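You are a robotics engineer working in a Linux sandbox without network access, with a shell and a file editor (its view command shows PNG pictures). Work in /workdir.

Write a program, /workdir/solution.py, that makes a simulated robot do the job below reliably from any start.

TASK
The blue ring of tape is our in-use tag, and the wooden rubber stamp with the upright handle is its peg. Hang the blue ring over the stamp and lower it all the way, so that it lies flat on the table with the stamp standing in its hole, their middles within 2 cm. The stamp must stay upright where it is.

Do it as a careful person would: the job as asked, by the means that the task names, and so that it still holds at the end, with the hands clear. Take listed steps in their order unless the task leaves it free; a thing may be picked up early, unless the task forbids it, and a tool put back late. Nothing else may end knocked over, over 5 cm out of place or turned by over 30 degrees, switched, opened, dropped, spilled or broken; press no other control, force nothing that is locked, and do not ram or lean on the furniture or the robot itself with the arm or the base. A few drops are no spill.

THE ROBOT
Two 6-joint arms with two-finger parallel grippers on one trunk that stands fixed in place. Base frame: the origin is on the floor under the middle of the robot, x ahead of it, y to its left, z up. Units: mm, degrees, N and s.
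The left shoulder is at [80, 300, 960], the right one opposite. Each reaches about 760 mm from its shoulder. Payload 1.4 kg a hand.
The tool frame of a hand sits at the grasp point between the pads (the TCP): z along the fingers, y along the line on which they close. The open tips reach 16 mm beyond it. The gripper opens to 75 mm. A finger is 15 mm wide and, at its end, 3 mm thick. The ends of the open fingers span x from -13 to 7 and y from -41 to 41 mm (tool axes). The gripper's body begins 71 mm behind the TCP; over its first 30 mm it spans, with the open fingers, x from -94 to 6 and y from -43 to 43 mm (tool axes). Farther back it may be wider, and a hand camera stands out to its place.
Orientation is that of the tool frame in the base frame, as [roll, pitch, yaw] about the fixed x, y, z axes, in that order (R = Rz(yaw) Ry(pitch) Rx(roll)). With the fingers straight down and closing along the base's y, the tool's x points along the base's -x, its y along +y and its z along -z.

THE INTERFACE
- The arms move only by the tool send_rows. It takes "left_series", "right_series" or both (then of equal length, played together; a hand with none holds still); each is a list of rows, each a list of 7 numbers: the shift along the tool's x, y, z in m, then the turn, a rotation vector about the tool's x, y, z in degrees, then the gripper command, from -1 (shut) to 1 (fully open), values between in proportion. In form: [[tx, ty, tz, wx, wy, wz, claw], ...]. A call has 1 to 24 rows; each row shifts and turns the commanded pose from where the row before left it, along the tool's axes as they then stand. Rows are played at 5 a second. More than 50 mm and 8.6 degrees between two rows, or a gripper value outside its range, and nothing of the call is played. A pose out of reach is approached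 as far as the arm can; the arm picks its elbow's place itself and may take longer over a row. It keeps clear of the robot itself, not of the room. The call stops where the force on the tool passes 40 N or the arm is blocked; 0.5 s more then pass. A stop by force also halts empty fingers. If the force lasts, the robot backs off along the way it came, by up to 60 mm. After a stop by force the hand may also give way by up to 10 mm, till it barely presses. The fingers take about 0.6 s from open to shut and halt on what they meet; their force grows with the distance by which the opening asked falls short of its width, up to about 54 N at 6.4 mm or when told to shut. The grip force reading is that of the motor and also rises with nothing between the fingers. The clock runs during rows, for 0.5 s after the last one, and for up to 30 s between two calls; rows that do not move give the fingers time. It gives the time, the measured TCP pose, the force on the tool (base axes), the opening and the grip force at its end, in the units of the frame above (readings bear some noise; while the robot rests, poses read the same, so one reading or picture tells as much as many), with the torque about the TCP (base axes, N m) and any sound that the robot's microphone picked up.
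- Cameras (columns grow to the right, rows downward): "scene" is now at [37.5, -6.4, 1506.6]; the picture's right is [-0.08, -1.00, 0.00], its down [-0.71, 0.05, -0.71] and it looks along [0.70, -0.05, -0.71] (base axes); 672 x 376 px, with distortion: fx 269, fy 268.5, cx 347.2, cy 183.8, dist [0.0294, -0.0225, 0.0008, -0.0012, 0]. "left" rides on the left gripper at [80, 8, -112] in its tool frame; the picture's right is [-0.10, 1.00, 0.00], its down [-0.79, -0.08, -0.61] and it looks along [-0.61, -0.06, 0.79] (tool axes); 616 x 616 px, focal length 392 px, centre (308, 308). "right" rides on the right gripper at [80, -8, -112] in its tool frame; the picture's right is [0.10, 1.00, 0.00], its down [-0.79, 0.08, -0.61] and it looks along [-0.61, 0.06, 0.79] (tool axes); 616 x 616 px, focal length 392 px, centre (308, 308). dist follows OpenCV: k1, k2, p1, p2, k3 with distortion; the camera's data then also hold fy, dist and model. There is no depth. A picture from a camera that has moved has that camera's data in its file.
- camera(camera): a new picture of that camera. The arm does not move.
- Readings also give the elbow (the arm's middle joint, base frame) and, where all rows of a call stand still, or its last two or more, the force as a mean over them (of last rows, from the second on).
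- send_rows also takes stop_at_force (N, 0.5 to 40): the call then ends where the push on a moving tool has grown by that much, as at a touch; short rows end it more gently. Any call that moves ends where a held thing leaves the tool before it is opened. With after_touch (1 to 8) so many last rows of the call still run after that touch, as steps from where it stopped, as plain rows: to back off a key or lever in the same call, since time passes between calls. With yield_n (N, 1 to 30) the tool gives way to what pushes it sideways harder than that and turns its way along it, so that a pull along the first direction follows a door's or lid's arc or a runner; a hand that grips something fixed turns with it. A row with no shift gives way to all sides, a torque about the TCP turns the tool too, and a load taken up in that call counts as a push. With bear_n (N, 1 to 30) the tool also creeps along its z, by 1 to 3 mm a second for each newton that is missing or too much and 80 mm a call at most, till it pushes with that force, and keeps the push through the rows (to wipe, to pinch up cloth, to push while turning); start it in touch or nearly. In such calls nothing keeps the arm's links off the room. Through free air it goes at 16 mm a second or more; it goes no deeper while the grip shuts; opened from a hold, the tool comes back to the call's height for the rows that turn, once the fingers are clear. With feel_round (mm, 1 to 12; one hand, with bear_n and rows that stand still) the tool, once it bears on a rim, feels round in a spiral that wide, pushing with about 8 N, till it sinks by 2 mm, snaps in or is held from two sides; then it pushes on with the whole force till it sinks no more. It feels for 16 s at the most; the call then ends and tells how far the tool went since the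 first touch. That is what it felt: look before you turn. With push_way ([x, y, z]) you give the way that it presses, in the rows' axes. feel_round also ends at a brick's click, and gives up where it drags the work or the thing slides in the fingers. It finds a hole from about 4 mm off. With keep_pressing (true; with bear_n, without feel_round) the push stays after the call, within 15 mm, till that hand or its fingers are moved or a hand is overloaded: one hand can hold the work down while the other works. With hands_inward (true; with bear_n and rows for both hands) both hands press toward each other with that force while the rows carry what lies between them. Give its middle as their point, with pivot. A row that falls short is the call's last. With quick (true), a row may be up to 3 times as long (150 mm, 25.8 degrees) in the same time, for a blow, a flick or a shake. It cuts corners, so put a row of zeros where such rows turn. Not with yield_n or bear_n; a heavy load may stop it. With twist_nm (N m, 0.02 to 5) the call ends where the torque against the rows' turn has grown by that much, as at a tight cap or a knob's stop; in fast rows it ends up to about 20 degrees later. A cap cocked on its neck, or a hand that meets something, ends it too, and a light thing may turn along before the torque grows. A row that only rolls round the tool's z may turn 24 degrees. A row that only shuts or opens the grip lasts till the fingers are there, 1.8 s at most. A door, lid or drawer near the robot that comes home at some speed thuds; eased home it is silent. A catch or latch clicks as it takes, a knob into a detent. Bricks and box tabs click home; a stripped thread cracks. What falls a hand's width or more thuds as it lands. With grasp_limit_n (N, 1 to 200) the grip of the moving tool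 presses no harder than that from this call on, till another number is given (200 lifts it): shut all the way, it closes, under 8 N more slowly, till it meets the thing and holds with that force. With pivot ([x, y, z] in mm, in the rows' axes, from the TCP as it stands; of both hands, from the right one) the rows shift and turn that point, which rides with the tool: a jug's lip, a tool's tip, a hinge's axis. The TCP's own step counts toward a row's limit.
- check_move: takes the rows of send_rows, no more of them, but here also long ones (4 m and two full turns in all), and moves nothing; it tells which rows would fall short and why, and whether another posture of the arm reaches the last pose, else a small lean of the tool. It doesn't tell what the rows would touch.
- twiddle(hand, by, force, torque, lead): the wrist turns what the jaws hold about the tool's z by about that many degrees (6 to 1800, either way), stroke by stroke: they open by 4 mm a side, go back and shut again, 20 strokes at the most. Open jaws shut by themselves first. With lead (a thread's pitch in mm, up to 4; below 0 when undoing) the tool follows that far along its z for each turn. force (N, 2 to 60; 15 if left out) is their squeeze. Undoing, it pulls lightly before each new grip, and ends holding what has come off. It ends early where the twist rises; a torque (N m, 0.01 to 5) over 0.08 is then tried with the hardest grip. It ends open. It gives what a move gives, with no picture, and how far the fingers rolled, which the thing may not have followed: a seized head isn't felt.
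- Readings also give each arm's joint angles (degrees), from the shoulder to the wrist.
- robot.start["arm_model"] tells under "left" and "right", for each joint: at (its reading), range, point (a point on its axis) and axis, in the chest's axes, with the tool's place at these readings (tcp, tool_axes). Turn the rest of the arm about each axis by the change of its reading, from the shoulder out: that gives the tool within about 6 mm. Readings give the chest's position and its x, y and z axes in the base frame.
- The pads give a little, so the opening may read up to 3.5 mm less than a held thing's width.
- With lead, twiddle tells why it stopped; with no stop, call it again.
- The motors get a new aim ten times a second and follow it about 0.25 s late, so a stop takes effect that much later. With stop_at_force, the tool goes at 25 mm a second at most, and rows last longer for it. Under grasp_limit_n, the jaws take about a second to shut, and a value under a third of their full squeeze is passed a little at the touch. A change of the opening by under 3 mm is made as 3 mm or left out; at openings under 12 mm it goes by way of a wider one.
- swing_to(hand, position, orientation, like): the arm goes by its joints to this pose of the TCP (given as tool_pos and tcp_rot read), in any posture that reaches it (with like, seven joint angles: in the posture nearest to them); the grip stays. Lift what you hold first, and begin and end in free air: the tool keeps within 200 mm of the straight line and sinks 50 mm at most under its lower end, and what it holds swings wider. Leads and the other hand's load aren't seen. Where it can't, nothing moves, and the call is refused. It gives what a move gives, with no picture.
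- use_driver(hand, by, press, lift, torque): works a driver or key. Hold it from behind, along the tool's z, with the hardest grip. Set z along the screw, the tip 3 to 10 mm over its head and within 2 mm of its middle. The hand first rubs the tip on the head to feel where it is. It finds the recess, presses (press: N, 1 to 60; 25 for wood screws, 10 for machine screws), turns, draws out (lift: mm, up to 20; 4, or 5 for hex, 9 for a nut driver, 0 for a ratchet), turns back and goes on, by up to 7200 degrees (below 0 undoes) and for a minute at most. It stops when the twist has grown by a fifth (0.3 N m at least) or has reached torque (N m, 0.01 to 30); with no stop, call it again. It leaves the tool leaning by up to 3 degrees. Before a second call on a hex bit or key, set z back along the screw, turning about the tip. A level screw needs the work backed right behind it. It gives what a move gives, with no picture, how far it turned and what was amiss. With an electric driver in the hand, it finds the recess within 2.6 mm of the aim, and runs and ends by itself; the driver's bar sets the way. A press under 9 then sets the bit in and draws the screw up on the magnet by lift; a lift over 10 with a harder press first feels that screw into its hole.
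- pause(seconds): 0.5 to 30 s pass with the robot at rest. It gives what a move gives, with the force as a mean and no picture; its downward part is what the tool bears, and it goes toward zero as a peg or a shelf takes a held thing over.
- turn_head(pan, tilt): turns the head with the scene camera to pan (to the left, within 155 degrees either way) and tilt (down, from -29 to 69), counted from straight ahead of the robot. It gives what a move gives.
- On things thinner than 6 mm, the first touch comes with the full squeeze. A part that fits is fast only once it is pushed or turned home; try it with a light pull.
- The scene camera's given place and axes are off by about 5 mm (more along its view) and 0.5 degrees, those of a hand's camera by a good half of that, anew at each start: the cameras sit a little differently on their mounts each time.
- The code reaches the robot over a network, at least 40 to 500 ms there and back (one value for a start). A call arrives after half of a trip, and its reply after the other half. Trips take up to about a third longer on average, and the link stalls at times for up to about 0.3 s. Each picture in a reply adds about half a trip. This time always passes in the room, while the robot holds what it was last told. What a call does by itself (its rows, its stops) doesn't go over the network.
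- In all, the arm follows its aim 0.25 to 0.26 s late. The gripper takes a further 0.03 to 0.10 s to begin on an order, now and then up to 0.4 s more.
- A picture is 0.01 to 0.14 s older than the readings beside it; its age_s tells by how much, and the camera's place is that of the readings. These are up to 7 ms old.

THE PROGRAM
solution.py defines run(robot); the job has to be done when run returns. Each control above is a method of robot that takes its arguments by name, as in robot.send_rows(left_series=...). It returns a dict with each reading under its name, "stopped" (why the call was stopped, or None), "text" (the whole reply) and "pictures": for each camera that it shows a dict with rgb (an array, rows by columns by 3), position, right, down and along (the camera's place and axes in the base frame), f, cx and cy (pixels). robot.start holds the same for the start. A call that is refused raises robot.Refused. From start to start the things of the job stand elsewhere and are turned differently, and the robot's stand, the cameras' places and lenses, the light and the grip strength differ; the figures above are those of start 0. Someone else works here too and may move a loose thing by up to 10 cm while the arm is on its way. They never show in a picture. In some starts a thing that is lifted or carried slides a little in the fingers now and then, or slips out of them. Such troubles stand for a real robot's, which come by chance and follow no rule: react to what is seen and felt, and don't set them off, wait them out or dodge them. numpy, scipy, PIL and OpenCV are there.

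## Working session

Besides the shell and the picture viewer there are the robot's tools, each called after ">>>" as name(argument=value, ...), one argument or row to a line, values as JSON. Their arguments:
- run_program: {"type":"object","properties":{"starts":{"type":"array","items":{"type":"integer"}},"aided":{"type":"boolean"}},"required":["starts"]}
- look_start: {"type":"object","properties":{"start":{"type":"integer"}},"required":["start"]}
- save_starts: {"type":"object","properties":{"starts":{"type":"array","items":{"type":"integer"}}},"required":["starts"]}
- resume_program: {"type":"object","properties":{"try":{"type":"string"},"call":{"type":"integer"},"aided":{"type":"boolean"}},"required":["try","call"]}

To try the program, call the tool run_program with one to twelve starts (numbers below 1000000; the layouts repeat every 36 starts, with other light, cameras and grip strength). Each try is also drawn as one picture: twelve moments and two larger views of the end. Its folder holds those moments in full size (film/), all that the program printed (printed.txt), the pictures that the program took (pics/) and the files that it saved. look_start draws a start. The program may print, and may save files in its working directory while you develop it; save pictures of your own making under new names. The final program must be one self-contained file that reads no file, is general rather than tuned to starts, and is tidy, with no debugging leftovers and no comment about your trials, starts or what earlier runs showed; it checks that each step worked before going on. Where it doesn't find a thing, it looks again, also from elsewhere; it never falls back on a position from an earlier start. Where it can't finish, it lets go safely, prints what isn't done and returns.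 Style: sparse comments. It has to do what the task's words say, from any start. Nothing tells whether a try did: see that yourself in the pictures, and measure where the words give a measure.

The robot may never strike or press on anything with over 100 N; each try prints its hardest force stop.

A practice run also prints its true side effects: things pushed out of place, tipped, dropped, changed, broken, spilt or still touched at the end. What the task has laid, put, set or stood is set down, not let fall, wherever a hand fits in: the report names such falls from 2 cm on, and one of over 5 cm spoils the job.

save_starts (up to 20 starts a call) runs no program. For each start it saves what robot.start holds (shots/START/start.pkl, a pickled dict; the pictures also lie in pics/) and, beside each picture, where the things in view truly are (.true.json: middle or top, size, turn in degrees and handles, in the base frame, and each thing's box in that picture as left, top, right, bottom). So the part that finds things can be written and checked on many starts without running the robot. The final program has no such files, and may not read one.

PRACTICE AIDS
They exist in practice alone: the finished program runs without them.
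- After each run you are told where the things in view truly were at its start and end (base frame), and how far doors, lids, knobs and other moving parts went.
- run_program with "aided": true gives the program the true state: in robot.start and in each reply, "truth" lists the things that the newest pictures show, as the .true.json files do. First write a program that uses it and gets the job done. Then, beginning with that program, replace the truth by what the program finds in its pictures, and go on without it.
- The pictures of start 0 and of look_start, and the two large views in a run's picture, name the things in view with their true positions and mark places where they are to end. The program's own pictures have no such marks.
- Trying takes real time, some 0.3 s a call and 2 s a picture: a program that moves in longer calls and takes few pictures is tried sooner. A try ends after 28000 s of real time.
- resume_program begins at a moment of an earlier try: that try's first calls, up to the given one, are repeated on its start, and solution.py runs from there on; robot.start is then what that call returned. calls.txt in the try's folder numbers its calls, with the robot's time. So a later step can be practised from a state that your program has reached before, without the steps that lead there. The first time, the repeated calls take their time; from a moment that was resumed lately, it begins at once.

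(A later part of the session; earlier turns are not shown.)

View /workdir/view/a.png

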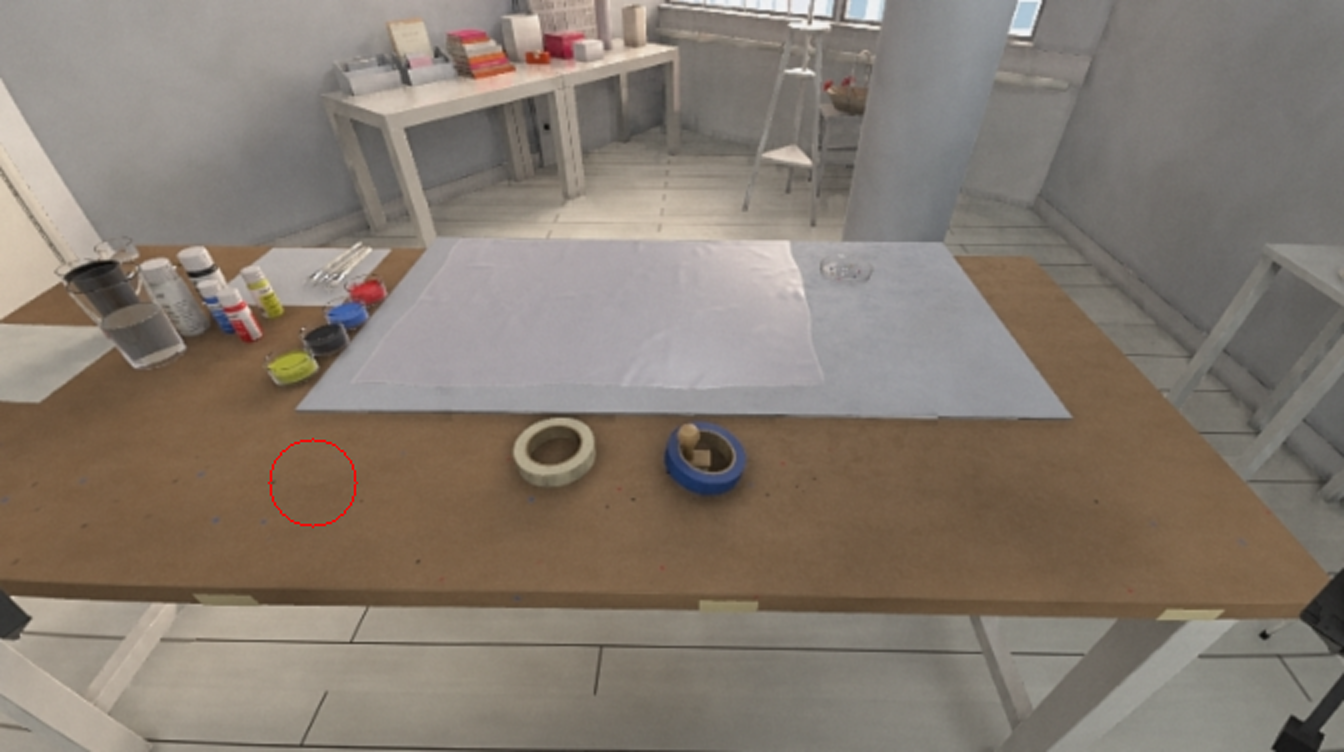

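```bash
cd /workdir/dev; ls; cat build.sh; wc -l src/*; cat src/1_geometry.py src/2_vision.py
```

```text
__pycache__
b_held.py
b_stamp.py
blind.py
build.sh
calib.py
exp1.py
exp2.py
exp3.py
explib.py
faults.py
final_v1.py
final_v2.py
fing.py
fit1.py
held.txt
hs.py
kin.py
learncol.py
lg.sh
mkfault.py
mm.py
mont.py
pnp0.py
reach.py
replay.py
sb.sh
scene1.py
src
src_v1
src_v2
stats.py
t1.py
t_all.py
t_c2.py
t_cand.py
t_ch.py
t_cost.py
t_fail.py
t_fp.py
t_handfind.py
t_held.py
t_m32.py
t_moved.py
t_plan.py
t_plan2.py
t_reg.py
t_relay.py
t_room.py
t_scene.py
t_slack.py
t_slips.py
tail.py
track1.py
v_edges.py
zoom.py
#!/bin/bash
cd /workdir/dev
if [ "$1" = final ]; then cat src/[1-4]*.py > ../solution.py; else cat src/[1-4]*.py tail.py > ../solution.py; fi
python3 -m py_compile ../solution.py && echo built $1
  233 src/1_geometry.py
  225 src/2_vision.py
  196 src/3_arm.py
  259 src/4_job.py
  913 total
"""Hangs the blue ring of tape over the rubber stamp and lowers it to the table.

The scene camera finds both things. One hand takes the ring by its wall, and that hand's camera
guides it down over the stamp by fitting the outlines of both. Units are mm and degrees.
"""
from contextlib import suppress

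import cv2
import numpy as np
from scipy.ndimage import map_coordinates
from scipy.spatial import cKDTree
from scipy.spatial.transform import Rotation

UP = np.array([0.0, 0.0, 1.0])
CORNERS = np.array([(-1, -1), (1, -1), (1, 1), (-1, 1)])
TABLE = 900.0

RING_RADIUS, CORE_RADIUS, HOLE_RADIUS, RING_HEIGHT = 56.0, 41.1, 38.0, 24.9
BLOCK, SOLE = np.array([31.0, 14.9]), np.array([29.9, 13.9])
SOLE_TOP, BLOCK_TOP, STAMP_TOP = 3.0, 21.0, 78.0
HANDLE = np.array([(7.95, BLOCK_TOP), (6.85, 39.7), (12.95, 56), (15.45, 65.9), (11.95, 75), (3, STAMP_TOP),
                   (0, STAMP_TOP)])
LABEL = np.array([(27.05 * x, -15.25, 11.85 + 6.1 * z) for x, z in CORNERS])

# Kinds of edge, by the step in colour from outside to inside.
ANY, BLUE, GLOSSY, BRIGHT, WHITE, RED = range(6)
STEPS = np.array([(0, 0, 0), (-0.75, -0.2, 0.6), (-0.75, -0.2, 0.6), (0.3, 0.5, 0.8), (0, 0.45, 0.9),
                  (-0.1, -0.85, -0.5)])
GLARE = np.array([-0.5, 0, 0.85])


class Trouble(Exception):
    """A step did not work out."""


# ---------------------------------------------------------------- geometry

def unit(v):
    return v / np.linalg.norm(v, axis=-1, keepdims=True)


def turn(vector):
    return Rotation.from_rotvec(vector, degrees=True).as_matrix()


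def twist(axes):
    return Rotation.from_matrix(axes).as_rotvec(degrees=True)


def yawed(heading):
    return turn(np.multiply.outer(heading, UP))


def turn_between(a, b):
    axis = np.cross(a, b)
    sine = np.linalg.norm(axis)
    return turn(axis / max(sine, 1e-9) * np.degrees(np.arctan2(sine, a @ b)))


def bearing(v):
    return np.degrees(np.arctan2(v[1], v[0]))


def apart(a, b):
    return np.hypot(*(a.pos - b.pos)[:2])


class Pose:
    def __init__(self, pos, axes=np.eye(3)):
        self.pos, self.axes = np.asarray(pos, float), axes

    def __matmul__(self, other):
        return type(other)(self.pos + self.axes @ other.pos, self.axes @ other.axes)

    def inverse(self):
        return Pose(-self.pos @ self.axes, self.axes.T)

    def outer(self, points):
        return points @ self.axes.T + self.pos

    def inner(self, points):
        return (points - self.pos) @ self.axes

    def moved(self, shift=0.0, rotation=(0, 0, 0)):
        return type(self)(self.pos + shift, turn(rotation) @ self.axes)

    def swung(self, rotation, centre):
        return type(self)(centre + rotation @ (self.pos - centre), rotation @ self.axes)

    @property
    def heading(self):
        return bearing((self.axes[1, 1], -self.axes[0, 1]))

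    @property
    def tilt(self):
        return np.degrees(np.arccos(np.clip(self.axes[2, 2], -1, 1)))

    @property
    def lean(self):
        return turn_between(UP, self.axes[:, 2])

    @property
    def lowest(self):
        """The height of the lowest point of a ring in this pose."""
        return self.pos[2] - RING_RADIUS * np.sin(np.radians(self.tilt))


# ---------------------------------------------------------------- the two things
# An edge is a row of point, tangent, inward direction and kind, in the thing's own frame.

def line(a, b, inward, kind):
    a, b = np.array(a, float), np.array(b, float)
    n = max(2, int(np.linalg.norm(b - a) / 2))
    points = a + np.outer((np.arange(n) + 1) / (n + 1), b - a)
    return np.hstack([points, np.tile([*unit(b - a), *inward, kind], (n, 1))])


def arc(r, z, angles, inward, kind):
    c, s, one = np.cos(angles), np.sin(angles), np.ones_like(angles)
    return np.stack([r * c, r * s, z * one, -s, c, 0 * one,
                     inward[0] * c, inward[0] * s, inward[1] * one, kind * one], 1)


def round_angles(count):
    return np.linspace(0, 2 * np.pi, count, endpoint=False)


def lathe_edges(profile, eye, kind, crease):
    """Outline of a turned shape as seen from eye; profile holds (r, z) from foot to top."""
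    edges, profile = [], np.array(profile, float)
    along = unit(np.diff(profile, axis=0))
    normals = along[:, ::-1] * [1, -1]
    distance, facing = np.hypot(*eye[:2]), np.arctan2(eye[1], eye[0])
    for i, ((r, z), (nr, nz)) in enumerate(zip(profile, normals)):
        cosine = (nr * r - nz * (eye[2] - z)) / (nr * distance) if abs(nr) > 1e-6 else 2
        for side in (-1, 1) if abs(cosine) < 1 else ():
            angle = facing + side * np.arccos(cosine)
            out = np.array([np.cos(angle), np.sin(angle)])
            r_next, z_next = profile[i + 1]
            edges.append(line([*(r * out), z], [*(r_next * out), z_next], [*(-nr * out), -nz], kind))
        if i and along[i - 1] @ normals[i] > 0:
            angles = round_angles(int(2.5 * r))
            below, above = (n[0] * (distance * np.cos(angles - facing) - r) + n[1] * (eye[2] - z) > 0
                            for n in normals[i - 1:i + 1])
            edges.append(arc(r, z, angles[below != above], -normals[i - 1] - normals[i], kind))
            if i == crease:
                edges.append(arc(r, z, angles[below & above], along[i], BRIGHT))
    return edges


def drum(*profile):
    return np.array([(r * np.cos(a), r * np.sin(a), z) for r, z in profile for a in round_angles(20)])


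def slab(half, *heights):
    return np.array([(*(corner * half), z) for corner in CORNERS for z in heights])


class Ring(Pose):
    """The blue ring; its origin is the middle of its lower face."""
    NAME, YAWS, LIKENESS, ON_WOOD = "blue ring", (0,), 0.5, 0.1
    HULL = drum((RING_RADIUS, 0), (RING_RADIUS, RING_HEIGHT))

    @staticmethod
    def edges(eye):
        profile = [(HOLE_RADIUS, 0), (RING_RADIUS, 0), (RING_RADIUS, RING_HEIGHT), (HOLE_RADIUS, RING_HEIGHT)]
        edges = np.vstack(lathe_edges(profile, eye, BLUE, 2))
        if eye[2] > RING_HEIGHT + 7:
            edges = np.vstack([edges, arc(CORE_RADIUS, RING_HEIGHT, round_angles(100), (1, 0), BLUE)])
            edges[(edges[:, 2] == RING_HEIGHT) & (edges[:, 9] == BLUE), 9] = GLOSSY
        return edges

    @staticmethod
    def contains(points, grow):
        r, z = np.hypot(points[..., 0], points[..., 1]), points[..., 2]
        return (r > HOLE_RADIUS - grow) & (r < RING_RADIUS + grow) & (z > -grow) & (z < RING_HEIGHT + grow)

    @staticmethod
    def patches(eye):
        return [(drum((RING_RADIUS + 12, 0)), (140, 108, 80)),
                (Ring.HULL, (45, 62, 105)),
                (drum((RING_RADIUS, RING_HEIGHT)), (70, 100, 160)),
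                (drum((CORE_RADIUS, RING_HEIGHT)), (120, 98, 72))]


class Stamp(Pose):
    """The stamp; its origin is the middle of its sole, x runs along the block, the label faces -y."""
    NAME, YAWS, LIKENESS, ON_WOOD = "stamp", range(0, 360, 20), 0.73, 0.4
    HULL = np.vstack([slab(BLOCK, 0, BLOCK_TOP), drum(*HANDLE[3:5])])

    @staticmethod
    def edges(eye):
        def rounded(a, b, out):
            normal = unit(np.cross(b - a, eye - a))
            normal *= np.sign(normal @ out)
            return line(a + 2 * normal, b + 2 * normal, -normal, ANY)

        edges = lathe_edges(HANDLE, eye, ANY, 4)
        edges.append(arc(*HANDLE[0], np.arctan2(eye[1], eye[0]) + np.linspace(-1.2, 1.2, 9), (1, 0), BRIGHT))
        sole, low, high = slab(SOLE, 0), slab(BLOCK - 2, SOLE_TOP + 2), slab(BLOCK - 2, BLOCK_TOP - 2)
        outs = [np.array([*(CORNERS[i - 1] + CORNERS[i]) / 2, 0]) for i in range(4)]
        seen = [out @ eye > np.abs(out[:2]) @ BLOCK for out in outs]
        for i, out in enumerate(outs):
            edges.append(line(sole[i - 1], sole[i], UP, RED) if seen[i] else rounded(high[i - 1], high[i], out + UP))
            if seen[i] != seen[i - 1]:
                edges.append(rounded(low[i - 1], high[i - 1], out + outs[i - 1]))
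            if unit(eye - LABEL.mean(0))[1] < -0.2:
                edges.append(line(LABEL[i - 1], LABEL[i], -out[[0, 2, 1]], WHITE))
        return np.vstack(edges)

    @staticmethod
    def contains(points, grow):
        block = (np.abs(points - 12 * UP) < np.array([*(BLOCK - 0.5), 8]) + grow).all(-1)
        radius = np.interp(points[..., 2], HANDLE[:, 1], HANDLE[:, 0], -9, -9)
        return block | (np.hypot(points[..., 0], points[..., 1]) < radius + grow)

    @staticmethod
    def patches(eye):
        label = [(LABEL, (197, 172, 145)), ((LABEL - 12 * UP) * [0.85, 1, 0.33] + 12 * UP, (114, 98, 82))]
        return [(slab(BLOCK + 16, 0), (148, 114, 84)),
                (slab(BLOCK + 7, 0), (132, 100, 73)),
                (slab(SOLE, 0, SOLE_TOP), (50, 10, 22)),
                (slab(BLOCK, SOLE_TOP, BLOCK_TOP), (138, 103, 69)),
                (slab(BLOCK, BLOCK_TOP), (202, 162, 118)),
                *(label if eye[1] < -BLOCK[1] else []),
                (drum(*HANDLE[:3]), (143, 102, 61)),
                (drum(*HANDLE[2:5]), (190, 146, 96)),
                (drum(HANDLE[4]), (224, 180, 129))]

    def gap(self, points):
        return (np.abs(self.inner(points)[..., :2]) - BLOCK).max(-1)


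# ---------------------------------------------------------------- pictures

class View:
    def __init__(self, picture):
        self.rgb = cv2.GaussianBlur(np.asarray(picture["rgb"], np.float32), (0, 0), 0.7)
        axes = Rotation.from_matrix([picture[key] for key in ("right", "down", "along")]).as_matrix().T
        self.camera = Pose(picture["position"], axes)
        self.focal = np.array([picture["f"], picture.get("fy", picture["f"])])
        self.centre = np.array([picture["cx"], picture["cy"]]) - 0.5
        self.dist = np.array(picture.get("dist", np.zeros(5)), float)
        self.clear = np.pad(np.ones(np.array(self.rgb.shape[:2]) - 10, np.uint8), 5)

    def coarsen(self, by):
        self.rgb = cv2.GaussianBlur(self.rgb, (0, 0), 0.75 * by)[::by, ::by]
        self.focal, self.centre = self.focal / by, self.centre / by
        return self

    def distort(self, xy):
        k1, k2, p1, p2, _ = self.dist
        x, y = xy[..., 0], xy[..., 1]
        r2 = np.minimum(x * x + y * y, 2.5)
        gain = 1 + k1 * r2 + k2 * r2 * r2
        return np.stack([x * gain + 2 * p1 * x * y + p2 * (r2 + 2 * x * x),
                         y * gain + 2 * p2 * x * y + p1 * (r2 + 2 * y * y)], -1)

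    def project(self, points):
        local = self.camera.inner(points)
        return self.distort(local[..., :2] / np.maximum(local[..., 2:], 1.0)) * self.focal + self.centre

    def ray(self, pixel):
        xy = seen = (pixel - self.centre) / self.focal
        for _ in range(5):
            xy = xy + seen - self.distort(xy)
        return self.camera.axes @ unit(np.append(xy, 1.0))

    def on_table(self, pixel):
        ray = self.ray(pixel)
        return self.camera.pos + ray * (TABLE - self.camera.pos[2]) / ray[2]

    def fill(self, mask, points, value):
        cv2.fillConvexPoly(mask, cv2.convexHull(self.project(points).round().astype(np.int32)), value)


def sample(image, pixels, order=0):
    return map_coordinates(image, [pixels[..., 1], pixels[..., 0]], order=order)


def visible_edges(view, thing, others):
    """Own-frame points, pixels, inward normals and kinds of the edges that should show."""
    eye = view.camera.pos
    edges = thing.edges(thing.inner(eye))
    points = thing.outer(edges[:, :3])
    rays = points[:, None] + unit(eye - points)[:, None] * np.arange(2.0, 120, 2)[:, None]
    shown = sample(view.clear, view.project(points)) > 0
    for body in (thing, *others):
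        shown &= ~body.contains(body.inner(rays), -0.4 if body is thing else 1.5).any(1)
    edges = edges[shown]
    pixels, ahead, inside = (view.project(thing.outer(edges[:, :3] + 0.1 * step))
                             for step in (0, edges[:, 3:6], edges[:, 6:9]))
    normals = unit(ahead - pixels)[:, ::-1] * [1, -1]
    normals *= np.sign(((inside - pixels) * normals).sum(1))[:, None]
    return edges[:, :3], pixels, normals, edges[:, 9].astype(int)


def contrast(slopes, kinds):
    """How strongly steps in colour show their kinds of edge."""
    strength = np.einsum("...c,...c", slopes, STEPS[kinds])
    if np.any(kinds == GLOSSY):
        strength = np.where(kinds == GLOSSY, np.maximum(strength, slopes @ GLARE), strength)
    return np.where(kinds == ANY, np.linalg.norm(slopes, axis=-1), strength) if np.any(kinds == ANY) else strength


def match_edges(view, pixels, normals, kinds, span):
    """The picture's edge of the right kind within span of each pixel, and a weight for it."""
    steps = np.arange(-span - 1, span + 1.01, 0.5)
    across = pixels[:, None] + steps[:, None] * normals[:, None]
    colour = np.stack([sample(view.rgb[..., c], across, 1) for c in range(3)], -1)
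    strength = contrast(colour[:, 2:] - colour[:, :-2], kinds[:, None])
    middle = strength[:, 1:-1]
    peaks = (middle >= strength[:, :-2]) & (middle > strength[:, 2:]) & (middle > 2.5)
    score = peaks * np.sqrt(np.abs(middle)) * np.exp(-(steps[2:-2] / span) ** 2)
    rows, best = np.arange(len(pixels)), score.argmax(1)
    a, b, c = (strength[rows, best + k] for k in range(3))
    weights = (score[rows, best] > 0) * np.clip(b / 12, 0, 1)
    offsets = steps[best + 2] + 0.25 * (a - c) / np.minimum(a - 2 * b + c, -1e-6)
    return pixels + np.where(weights > 0, offsets, 0)[:, None] * normals, weights


def fit(view, guess, others, spread, spans):
    """Fits the outline to the picture; spread is the doubt in the guess's place and angles.

    Gives the thing and the numbers of its edge points that were met and missed."""
    trust, change, thing = np.repeat(spread, 3) ** -2.0, np.zeros(6), guess
    trust[5] = 1e6 if isinstance(guess, Ring) else trust[5] / 2
    for span in spans:
        own, pixels, normals, kinds = visible_edges(view, thing, others)
        if len(own) < 20:
            return guess, 0, 20
        found, weights = match_edges(view, pixels, normals, kinds, span)
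        for _ in range(5):
            points = thing.outer(own)
            gaps, *nudged = (((view.project(points + step) - found) * normals).sum(1) for step in (0, *np.eye(3)))
            slopes = np.stack(nudged, 1) - gaps[:, None]
            slopes = np.hstack([slopes, np.radians(np.cross(points - thing.pos, slopes))])
            weighted = slopes.T * 2 * weights / (1 + (4 * gaps / span) ** 2)
            change -= np.linalg.solve(weighted @ slopes + np.diag(trust), weighted @ gaps + trust * change)
            thing = guess.moved(change[:3], change[3:])
    met = int(((weights > 0) & (np.abs(gaps) < 1)).sum())
    return thing, met, len(own) - met


def swings(view, thing, others, radius=56, count=2):
    """The thing swung about the camera to where its outline best meets the picture's edges."""
    _, pixels, normals, kinds = visible_edges(view, thing, others)
    if len(pixels) < 20:
        return
    small = cv2.GaussianBlur(cv2.pyrDown(view.rgb), (0, 0), 0.8)
    across, down = (np.pad(cv2.Sobel(small, -1, *order) / 8, ((radius, radius), (radius, radius), (0, 0)))
                    for order in ((1, 0), (0, 1)))
    size = 2 * radius + 1
    score = np.zeros((size, size), np.float32)
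    for (u, v), normal, kind in zip((pixels / 2).round().astype(int), normals, kinds):
        slope = across[v:v + size, u:u + size] * normal[0] + down[v:v + size, u:u + size] * normal[1]
        score += np.tanh(contrast(slope, kind) / (18 if kind == ANY else 9))
    middle = pixels.mean(0)
    for _ in range(count):
        peak = cv2.minMaxLoc(score)[3]
        cv2.circle(score, peak, 5, -1e3, -1)
        yield thing.swung(turn_between(view.ray(middle), view.ray(middle + 2 * (np.array(peak) - radius))),
                          view.camera.pos)


def measure(view, guess, others=(), spread=(3, 1.5), turns=(np.zeros(3),), trusted=True):
    """The thing as a hand camera shows it, or None.

    Unless a trusted guess fits as it is, it is sought widely: in the given turns, farther and nearer."""
    best, ray = fit(view, guess, others, spread, (10, 6, 4, 2, 2)), guess.pos - view.camera.pos
    for share, farther in ((1, 0), (0.5, 0), (1, 0.12), (1, -0.12)):
        if trusted and best[1] > (2.4 if farther else 4) * best[2]:
            break
        fits = [fit(view, start, others, (15, 6), (12, 8, 6, 4, 2, 2)) for rotation in turns
                for start in swings(view, guess.moved(farther * ray, share * rotation), others)]
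        best, trusted = max([best, *fits], key=lambda result: result[1] - result[2]), True
    thing, met, missed = best
    return thing if met > 2.4 * missed else None


def shades(rgb):
    """Brightness, red against blue and green against both, as logarithms."""
    mix = np.array([(0.4, 0.45, 0.15), (1.2, 0, -1.2), (-0.5, 1, -0.5)], np.float32)
    return np.log(rgb + 20) @ mix.T


def portrait(view, thing):
    """A painted picture of the thing on the table, its mask and its corner in the view."""
    patches = [(view.project(thing.outer(points)), colour)
               for points, colour in thing.patches(thing.inner(view.camera.pos))]
    pixels = np.vstack([outline for outline, _ in patches])
    corner = np.floor(pixels.min(0)).astype(int) - 1
    size = np.ceil(pixels.max(0)).astype(int) + 2 - corner
    canvas = np.zeros((4 * size[1], 4 * size[0], 4), np.uint8)
    for outline, colour in patches:
        hull = cv2.convexHull(((outline - corner) * 4 + 1.5).round().astype(np.int32))
        cv2.fillConvexPoly(canvas, hull, (*colour, 255))
    image = cv2.resize(canvas, tuple(size), interpolation=cv2.INTER_AREA).astype(np.float32)
    image = cv2.GaussianBlur(image, (0, 0), 0.9)
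    rgb = image[..., :3] * 255 / np.maximum(image[..., 3:], 1)
    return shades(rgb)[..., :2], (image[..., 3] > 180).astype(np.uint8), corner


def table_grid(gap):
    x, y = np.meshgrid(np.arange(0, 900, gap), np.arange(-1000, 1000, gap))
    return np.stack([x, y, np.full(x.shape, TABLE)], -1)


class Overview:
    """A picture of the table: its bare wood, and where the things stand on it."""

    def __init__(self, view):
        self.view, self.shades = view, shades(view.rgb)
        tones = np.stack([sample(self.shades[..., c], view.project(table_grid(10))) for c in range(3)], -1)
        brown = tones[(tones[..., 0] > 4.3) & (tones[..., 1] > 0.25)]
        off = self.shades - (np.median(brown, axis=0) if len(brown) else 0)
        self.wood = (np.abs(off - (-0.05, 0.05, 0)) < (0.4, 0.22, 0.06)).all(-1).astype(np.uint8)

    def likeness(self, guess, reach):
        """How well the picture matches the thing within reach of the guess, and where."""
        view, middle = self.view, self.view.project(guess.pos)
        image, mask, corner = portrait(view, guess)
        margin = np.abs(view.project(guess.pos + slab(reach, 0)) - middle).max(0).astype(int) + 1
        (u0, v0), (u1, v1) = np.maximum([corner - margin, corner + margin + mask.shape[::-1]], 0)
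        window, wood = self.shades[v0:v1, u0:u1, :2], self.wood[v0:v1, u0:u1]
        if (np.array(wood.shape) < mask.shape).any():
            return -1.0, guess
        score = cv2.matchTemplate(window, image, cv2.TM_CCOEFF_NORMED, mask=mask)
        on_wood = cv2.matchTemplate(wood, mask, cv2.TM_CCORR) > guess.ON_WOOD * mask.sum()
        _, best, _, at = cv2.minMaxLoc(np.where(on_wood & np.isfinite(score), score, np.float32(-1)))
        return best, type(guess)(view.on_table(middle + (u0, v0) + at - corner), guess.axes)

    def find(self, kind):
        near_wood = cv2.dilate(self.wood, np.ones((31, 31), np.uint8))
        places = table_grid(120).reshape(-1, 3)
        steep = unit(self.view.camera.pos - places)[:, 2] > 0.45
        places = places[steep & (sample(near_wood, self.view.project(places)) > 0)]
        rough = [max((self.likeness(kind(place, yawed(yaw)), 65) for yaw in kind.YAWS[::2]), key=lambda m: m[0])
                 for place in places]
        fine = [self.likeness(kind(thing.pos, yawed(yaw)), 8)
                for _, thing in sorted(rough, key=lambda m: -m[0])[:4] for yaw in kind.YAWS]
        score, thing = max(fine, key=lambda m: m[0], default=(-1, None))
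        return thing if score > kind.LIKENESS else None

    def chart(self, things):
        """Points on the table that other things take up, and places with room for the ring."""
        bare = self.wood.copy()
        for thing in things:
            self.view.fill(bare, thing.outer(thing.HULL * 1.2), 1)
        grid = table_grid(5)
        bare = cv2.medianBlur(sample(bare, self.view.project(grid)), 5)
        outline = max(cv2.findContours(bare, cv2.RETR_EXTERNAL, cv2.CHAIN_APPROX_SIMPLE)[0], key=cv2.contourArea)
        top = cv2.fillConvexPoly(np.zeros_like(bare), cv2.convexHull(outline), 1)
        taken = (cv2.erode(top, np.ones((11, 11), np.uint8)) > 0) & (bare == 0)
        roomy = 5 * cv2.distanceTransform(top & bare, cv2.DIST_L2, 5) > RING_RADIUS + 15
        return grid[taken], grid[::7, ::7][roomy[::7, ::7]]
```

```bash
cd /workdir/dev; cat src/3_arm.py src/4_job.py
```

```text
# ---------------------------------------------------------------- arms

FINGER = np.array([(7, 0, 17), (7, 4, 17), (-13, 0, 12), (8, 25, -50), (8, 26, -72), (8, 0, -72), (-60, 0, -50)])
CAMERA = np.array([80.0, 0.0, -112.0])
UPPER_ARM, FOREARM, SLACK = 264.0, 252.3, 8.0
TRAVEL, SAG = TABLE + 128, 12.0


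def wall_grip(side, pitch):
    """The tool in the ring's frame, astride the wall to the left (1) or right (-1) of the hole."""
    return Pose((-5, 46.5 * side, 21.5), turn((0, -pitch, 0)) @ np.diag([-1.0, 1.0, -1.0]))


class Arm:
    """Goals are poses of the ring that the grip holds, or would hold."""

    def __init__(self, robot, name):
        self.robot, self.name, self.outward = robot, name, 1 if name == "left" else -1
        self.base = np.array(robot.start["chest position"]) + (60, 300 * self.outward, 0)
        self.skew = Pose(np.zeros(3))
        self.grip = wall_grip(0, 45)
        self.held, self.dropped = None, False
        self.read(robot.start)
        self.aim, self.jaws = self.reading, self.opening

    def read(self, reply):
        axes = Rotation.from_euler("xyz", reply[self.name + "_tcp_rot"], degrees=True).as_matrix()
        self.reading, self.opening = Pose(reply[self.name + "_tool_pos"], axes), reply[self.name + "_opening"]

    @property
    def tool(self):
        return self.reading @ self.skew

    @property
    def at(self):
        return self.tool @ self.grip.inverse()

    @property
    def aimed(self):
        return self.aim @ self.skew @ self.grip.inverse()

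    @property
    def side(self):
        return np.sign(self.grip.pos[1])

    @property
    def firm(self):
        """Whether the wall sits deep and square between the fingers, with the camera clear of the table."""
        return self.grip.pos[2] < 31 and abs(self.held.axes[1, 2]) < 0.07 and (self.grip @ self.held).tilt < 5

    def command(self, goal, grip=None):
        return goal @ (grip or self.grip) @ self.skew.inverse()

    def slack(self, tool):
        """About how many mm a tool pose lies within the limits of elbow and wrist."""
        x, z = tool.axes[..., 0], tool.axes[..., 2]
        wrist = tool.pos - 166.6 * z - 43.5 * x - self.base
        pitch = np.arctan2((z * unit(wrist * (1, 1, 0))).sum(-1), z[..., 2]) % (2 * np.pi)
        out = np.hypot(wrist[..., 0], wrist[..., 1]) - 20 - 74 * np.sin(pitch)
        up = wrist[..., 2] - 74 * np.cos(pitch)
        span = np.hypot(out, up)
        bend = np.arccos(np.minimum((span ** 2 + FOREARM ** 2 - UPPER_ARM ** 2) / (2 * span * FOREARM), 1))
        return np.minimum(UPPER_ARM + FOREARM - span, 4 * (98 - np.degrees(pitch - np.arctan2(out, up) - bend)))

    def leaned(self, goal):
        """The goal, tipped back as far as the arm needs to reach it."""
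        leans = np.outer(np.arange(0, 30, 0.02), np.cross(unit((goal.pos - self.base) * (1, 1, 0)), UP))
        reached = self.slack(self.command(goal.moved(0, leans))) > SLACK
        if not reached.any():
            raise Trouble("a place is out of reach")
        return goal.moved(0, leans[reached.argmax()])

    def send(self, path):
        claw = float(np.clip(self.jaws / 37.5 - 1, -1, 1))
        for first in range(0, len(path), 24):
            poses = [self.aim, *path[first:first + 24]]
            rows = [[*(a.inner(b.pos) / 1000).tolist(), *twist(a.axes.T @ b.axes).tolist(), claw]
                    for a, b in zip(poses, poses[1:])]
            reply = self.robot.send_rows(**{self.name + "_series": rows})
            self.read(reply)
            self.aim = self.reading if reply["stopped"] else poses[-1]
            if self.held and self.opening < 10:
                self.held, self.dropped = None, True
                raise Trouble("the ring slipped out of the fingers")
            if reply["stopped"]:
                raise Trouble(reply["stopped"])

    def go(self, goal, pace=30):
        """Sends the arm to the goal on a path that turns about its base."""
        start, goal = self.aimed, self.leaned(goal)
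        swing = (bearing(goal.pos - self.base) - bearing(start.pos - self.base) + 180) % 360 - 180
        unswung = goal.swung(yawed(-swing), self.base)
        shift, rotation = unswung.pos - start.pos, twist(unswung.axes @ start.axes.T)
        length = np.linalg.norm(shift) + 9 * abs(swing)
        count = 1 + int(max(length / pace, (np.linalg.norm(rotation) + abs(swing)) / 6))
        self.send([self.command(start.moved(t * shift, t * rotation).swung(yawed(t * swing), self.base))
                   for t in np.arange(1, count + 1) / count])

    def steer(self, goal, step, within=2.0, tries=4):
        """Brings the readings to the goal in steps, against sag and friction; eases off where it is held up."""
        start, pressed = self.at, 0.0
        shift, rotation = goal.pos - start.pos, twist(goal.axes @ start.axes.T)
        count = 1 + int(np.linalg.norm(shift) / step)
        for i in range(1, count + tries + 1):
            at, share = self.at, min(1.0, i / count)
            target = start.moved(share * shift, share * rotation)
            self.go(self.aimed.moved(target.pos - at.pos, twist(target.axes @ at.axes.T)), pace=min(step, 20))
            asked, sunk = at.pos[2] - target.pos[2], at.pos[2] - self.at.pos[2]
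            pressed = pressed + asked if asked > 1 and sunk < 0.2 * asked else 0.0
            if pressed > 22 and goal.pos[2] < TABLE + 40:
                return self.go(self.aimed.moved(0.7 * pressed * UP))
            if np.linalg.norm(self.at.pos - self.aimed.pos) > 40:
                return self.go(self.aimed.moved((self.at.pos - self.aimed.pos) / 2))
            if i >= count and apart(self.at, goal) < within and abs(self.at.pos[2] - goal.pos[2]) < 1.5 + within:
                return

    def set_jaws(self, opening):
        self.jaws = opening
        self.send([self.aim] * 4)

    def lift(self, aside=0.0):
        self.steer(self.at.moved(30 * UP + aside), 11, within=6, tries=1)

    def rise(self, height=TRAVEL):
        if TABLE - 25 < self.at.pos[2] < TABLE + 30:
            self.lift()
        if self.at.pos[2] < height - 12:
            self.go(self.aimed.moved((height - self.at.pos[2]) * UP))

    def carry(self, goal):
        self.rise(goal.pos[2])
        self.go(goal.moved(SAG * UP))

    def post(self, heading):
        return Pose(self.base * (1, 1, 0), yawed(heading * self.outward)) @ Pose((340, 0, TRAVEL))

    def park(self):
        if apart(self.aimed, self.post(60)) > 60:
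            self.rise()
            self.go(self.post(60))

    def look(self):
        view = View(self.robot.camera(camera=self.name)["pictures"][self.name])
        view.camera = self.tool @ self.reading.inverse() @ view.camera
        for side in (-1, 1):
            view.fill(view.clear, self.tool.outer((FINGER + (0, self.opening / 2, 0)) * (1, side, 1)), 0)
        return view

    def look_at(self, thing, aside=0):
        """A picture of the thing, taken by the empty hand from a little way off."""
        self.rise()
        self.grip, self.jaws = wall_grip(0, 45), 47
        axes = yawed(bearing(thing.pos - self.base) + aside)
        goal = Pose(thing.pos * (1, 1, 0) + TRAVEL * UP, axes) @ Pose((-120, 0, 0))
        while self.slack(self.command(goal)) < 10 and apart(goal, thing) < 300:
            goal = goal @ Pose((-10, 0, 0))
        self.go(goal)
        return self.look()

    def scan(self, heading):
        """A coarse picture of the table in one direction, taken by the empty hand from high up."""
        self.grip, self.jaws = wall_grip(0, 25), 75
        self.go(self.post(heading).moved(50 * UP))
        return self.look().coarsen(3)

    def level(self, thing):
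        """Learns how the hand is tilted against its readings from a thing that stands level."""
        rotation = turn_between(thing.axes[:, 2], UP)
        self.skew = Pose(np.zeros(3), self.reading.axes.T @ rotation @ self.tool.axes)
        return thing.swung(rotation, self.reading.pos)

    def check_hold(self, view, others=()):
        """Measures how the ring sits in the fingers; gives the ring, or None if it does not show there."""
        pivots = np.outer(np.arange(-30, 31, 6), self.tool.axes[:, 1])
        ring = measure(view, self.tool @ self.held, others, (3, 3), pivots)
        if ring is None:
            return None
        ring = Ring(ring.pos, ring.lean @ yawed(self.tool.heading))
        self.held, self.grip = self.tool.inverse() @ ring, ring.inverse() @ self.tool
        while self.grip.outer(CAMERA)[2] < 25:
            self.grip = self.grip.swung(turn((0, 0.5, 0)), np.zeros(3))
        return ring

    def let_go(self):
        self.held = None
        self.set_jaws(self.opening + 8)
        self.lift()
        self.steer(self.at @ Pose((-10, 18 * self.side, 25)), 35, within=8, tries=1)

    def lay(self, goal, within=np.inf):
        self.steer(goal.moved(-8 * UP), 8, tries=1)
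        if self.at.pos[2] > goal.pos[2] + within:
            raise Trouble("the ring came to rest above the table")
        self.let_go()


# ---------------------------------------------------------------- the job

OFF_RADIAL = np.arange(-70, 71, 5)
GRIPS = [wall_grip(side, pitch) for side in (-1, 1) for pitch in (45, 48, 51)]
HAND = np.array([(0, 27, 16), (7, 40, -25), (7, 50, -60), (0, 0, -70), (40, 0, -90), CAMERA])
INNER_FINGER = np.linspace((-13, 27.3, 0), (14, 32.3, 0), 7)
HOVER, UNFIT = 106, 100.0

# The ring's way down: height, distance short of the stamp, length of a step, error allowed.
STAGES = ((HOVER, 20, 40, 9), (70, 0, 18, 6), (46, 0, 13, 4), (29, 0, 7, 1.3), (11, 0, 7, 3), (-3, 0, 6, 6))
OVER_BLOCK = 3


def shortfall(value, wanted, scale):
    return (np.maximum(wanted - value, 0) / scale) ** 2


class Job:
    def __init__(self, robot):
        self.robot = robot
        self.arms = [Arm(robot, name) for name in ("left", "right")]
        self.ring = self.stamp = self.home = self.taken = self.roomy = None
        self.lowered, self.relay_cost = False, 6.0

    @property
    def done(self):
        flat = abs(self.ring.pos[2] - self.stamp.pos[2]) < 6 and self.ring.tilt < 5
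        return self.lowered and flat and apart(self.ring, self.stamp) < 15

    @property
    def threaded(self):
        return apart(self.ring, self.stamp) < HOLE_RADIUS

    @property
    def dropped(self):
        return any(arm.dropped for arm in self.arms)

    def park(self):
        for arm in self.arms:
            arm.park()

    def views(self):
        """Pictures of the table: from the head, turned to either side, and then from each hand."""
        pan, tilt = self.robot.start["head pan, tilt"]
        for aside in (0, 40, -40):
            self.robot.turn_head(pan=pan + aside, tilt=tilt)
            yield View(self.robot.camera(camera="scene")["pictures"]["scene"])
        for arm in self.arms:
            yield from map(arm.scan, (30, 0, -30))
            arm.park()

    def survey(self):
        self.park()
        ring = stamp = first = None
        for overview in map(Overview, self.views()):
            ring, stamp, first = ring or overview.find(Ring), stamp or overview.find(Stamp), first or overview
            if overview is first and not self.dropped:
                self.home = stamp or self.home
            if ring and self.stamp and not stamp and apart(ring, self.stamp) < 130:  # The ring may hide it.
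                stamp = self.stamp.moved((TABLE - self.stamp.pos[2]) * UP)
            if ring and stamp:
                taken, self.roomy = first.chart([ring, stamp])
                self.ring, self.stamp, self.taken = ring, stamp, cKDTree(taken[:, :2])
                return self.park()
        raise Trouble(f"the {(Ring if stamp else Stamp).NAME} was not found")

    def stance(self, arm, grip, place):
        """The cost and the ring's pose of the best way to hold the ring at a place."""
        goals = Pose(place.pos, place.lean @ yawed(bearing(place.pos - arm.base) + OFF_RADIAL))
        mirror = (1, np.sign(grip.pos[1]), 1)
        hand, finger = (np.einsum("hij,pj->hpi", goals.axes, points) + place.pos
                        for points in (grip.outer(HAND * mirror), INNER_FINGER * mirror + grip.pos * (1, 0, 0)))
        room = self.taken.query(hand[..., :2])[0]
        if apart(place, self.stamp) > HOLE_RADIUS:
            room = np.minimum(room, self.stamp.gap(hand))
        slack = arm.slack(arm.command(goals.moved(15 * UP), grip))
        cost = ((OFF_RADIAL / 45) ** 2 + shortfall(slack, 52, 12) + UNFIT * (slack < -3)
                + shortfall(self.stamp.gap(finger).min(1), 11, 4) + shortfall(room, 32, 8).sum(1)
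                + shortfall(hand[:, 0, 2] - place.lowest, 9, 1.5) + shortfall(hand[:, -1, 2] - place.lowest, 44, 10))
        return cost.min(), Pose(place.pos, goals.axes[cost.argmin()])

    def hanging_costs(self):
        return {(arm, grip): self.stance(arm, grip, self.stamp)[0] for arm in self.arms for grip in GRIPS}

    def plan(self, arms):
        """The arm and grip to take the ring with, and whether it must be put down for another grip."""
        hanging = self.hanging_costs()
        relayed = min(hanging.values()) + self.relay_cost
        costs = {(arm, grip): self.stance(arm, grip, self.ring)[0] + min(then, relayed)
                 for (arm, grip), then in hanging.items() if arm in arms}
        way = min(costs, key=costs.get)
        if costs[way] > UNFIT:
            raise Trouble(f"the {(Stamp if min(hanging.values()) > UNFIT else Ring).NAME} is out of reach")
        return *way, hanging[way] > relayed

    def sight(self, view, guess, others, within=np.inf, **search):
        thing = measure(view, guess, others, **search)
        if thing is None or apart(thing, guess) > within:
            raise Trouble(f"the {guess.NAME} is no longer where it was seen")
        if isinstance(thing, Stamp) and thing.tilt > 10:
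            raise Trouble("the stamp does not stand upright")
        return thing

    def sight_ring(self, arm, view, within=np.inf):
        ring = self.sight(view, self.ring, [self.stamp], within)
        self.ring = arm.level(ring) if ring.tilt < 8 else ring

    def examine(self, arm, aside):
        """Measures both things with the hand's camera."""
        before = self.ring
        self.sight_ring(arm, arm.look_at(self.ring, aside))
        bias = np.append((self.ring.pos - before.pos)[:2], self.ring.lowest - before.lowest)
        guess = self.stamp.moved(np.clip(bias, -25, 25))
        stamp = self.sight(arm.look_at(guess, aside), guess, [self.ring], trusted=False,
                           turns=np.outer((0, -25, 25, 180, 155, 205), UP))
        self.stamp = Stamp(stamp.pos, yawed(stamp.heading))

    def grasp(self, arm, grip):
        axes = self.stance(arm, grip, self.ring)[1].axes
        arm.grip, arm.jaws = grip, 29 if self.threaded else 47
        arm.carry(Pose(self.ring.pos + HOVER * UP, axes))
        for height, step, within in ((45, 30, 8), (0, 12, 4)):
            for _ in range(3):
                arm.steer(Pose(self.ring.pos + height * axes[:, 2], axes), step)
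                self.sight_ring(arm, arm.look(), 25)
                miss = np.linalg.norm(self.ring.pos + height * axes[:, 2] - arm.at.pos)
                if miss < within:
                    break
            if miss > 2 * within:
                raise Trouble("the fingers did not get round the ring's wall")
        opening = arm.jaws
        with suppress(Trouble):
            arm.set_jaws(0)
        if not 13 < arm.opening < 26:
            arm.set_jaws(opening)
            raise Trouble("the fingers did not close on the ring's wall")
        arm.held = arm.tool.inverse() @ self.ring

    def pick(self, arm, grip):
        propped = self.threaded and self.ring.tilt > 8
        off_handle = (self.stamp.pos - self.ring.pos) * (0.7, 0.7, 0) if propped else 0.0
        self.grasp(arm, grip)
        place, self.lowered = arm.at, False
        arm.lift(off_handle)
        if not (arm.check_hold(arm.look(), [self.stamp]) and arm.firm):
            arm.lay(place)
            raise Trouble("the ring slid in the fingers as it was lifted")

    def hanging_axes(self, arm):
        cost, goal = self.stance(arm, arm.grip, self.stamp)
        if cost > UNFIT or not arm.firm:
            raise Trouble("the ring cannot be hung as it now sits in the fingers")
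        return goal.axes

    def hang(self, arm):
        stage, axes = 0, self.hanging_axes(arm)
        arm.carry(Pose(self.stamp.pos, axes) @ Pose((-STAGES[0][1], 0, HOVER)))
        for _ in range(5 * len(STAGES)):
            height, short, step, within = STAGES[stage]
            seat, ring = axes @ (-short, 1.5 * arm.side, 0), arm.tool @ arm.held
            droop = ring.pos[2] - ring.lowest if height > 0 else 0
            arm.steer(Pose(self.stamp.pos + seat + (height + droop) * UP, axes), step, within=0.7 * within)
            view = arm.look()
            self.ring = arm.check_hold(view, [self.stamp])
            if self.ring is None:
                raise Trouble("the ring does not show in the fingers")
            if stage > OVER_BLOCK:
                self.lowered = self.ring.lowest < self.stamp.pos[2] + height + 8
                stage = stage + 1 if self.lowered else OVER_BLOCK
            else:
                if stage == 0:
                    self.stamp = arm.level(self.sight(view, self.stamp, [self.ring], 60))
                    axes = self.hanging_axes(arm)
                elif len(visible_edges(view, self.stamp, [self.ring])[0]) > 40:
                    with suppress(Trouble):  # The ring may hide too much of it for a fit.
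                        self.stamp = arm.level(self.sight(view, self.stamp, [self.ring], 12))
                stage += apart(arm.at, self.stamp.moved(seat)) < within
            if stage == len(STAGES):
                return arm.let_go()
        raise Trouble("the ring could not be brought down over the stamp")

    def set_down(self, arm):
        """Lays the ring on a free spot from which it can be taken anew."""
        hanging, floor = self.hanging_costs(), self.stamp.pos[2]

        def cost(spot):
            again = min(self.stance(*way, spot)[0] + then for way, then in hanging.items())
            return (self.stance(arm, arm.grip, spot)[0] + again + apart(spot, arm.at) / 100
                    + shortfall(apart(spot, self.stamp), 190, 50)
                    + shortfall(self.taken.query(spot.pos[:2])[0], 100, 12)
                    + shortfall(min(apart(spot, Pose(each.base)) for each in self.arms), 380, 15))

        spots = [Ring((x, y, floor)) for x, y, _ in self.roomy if 115 < apart(Pose((x, y, 0)), self.stamp) < 350]
        if not spots:
            raise Trouble("there is no free spot for the ring")
        goal = self.stance(arm, arm.grip, min(spots, key=cost))[1]
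        self.roomy = self.roomy[np.linalg.norm(self.roomy - goal.pos, axis=1) > 60]
        arm.carry(goal.moved(HOVER * UP))
        arm.steer(goal.moved(40 * UP), 35, within=6)
        arm.check_hold(arm.look())
        arm.lay(goal, within=15)

    def put_back(self, arm):
        """Slides ring and stamp back if a drop has pushed the stamp aside; tells whether it had to."""
        self.park()
        ring = Overview(next(self.views())).find(Ring)
        if not (ring and self.home and 12 < apart(ring, self.home) < 120):
            return False
        print("Setback: the dropped ring has pushed the stamp aside.")
        self.grasp(arm, self.plan([arm])[1])
        goal, self.stamp = (thing.moved(self.home.pos - ring.pos) for thing in (arm.at, self.stamp))
        arm.steer(goal.moved(5 * UP), 8, within=3)
        arm.lay(goal)
        return True

    def clear(self):
        for arm in self.arms:
            if arm.held:
                self.set_down(arm)

    def attempt(self, aside):
        self.clear()
        self.survey()
        arm = self.plan(self.arms)[0]
        self.examine(arm, aside)
        if not self.done:
            _, grip, relay = self.plan([arm])
            self.pick(arm, grip)
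            if relay:
                self.set_down(arm)
                self.relay_cost *= 2.5
                return False
            self.hang(arm)
            self.examine(arm, aside)
        return self.done and not (self.dropped and self.put_back(arm))

    def withdraw(self):
        """Leaves the ring on the table, if it is still held, and the hands clear."""
        with suppress(Trouble, self.robot.Refused):
            self.clear()
        for arm in self.arms:
            with suppress(Trouble, self.robot.Refused):
                if arm.held:
                    arm.lay(Pose(arm.at.pos * (1, 1, 0) + (TABLE - 15) * UP, arm.at.axes))
                arm.park()


def run(robot):
    job, done = Job(robot), False
    for aside in (0, 20, -20) * 8:  # Each new attempt looks from another side.
        try:
            done = job.attempt(aside)
        except (Trouble, robot.Refused) as trouble:
            print(f"Setback: {trouble}.")
        if done:
            break
    job.withdraw()
    print("Done: the blue ring lies flat round the stamp." if done else
          "Not done: the blue ring does not lie flat round the stamp in its place.")
```

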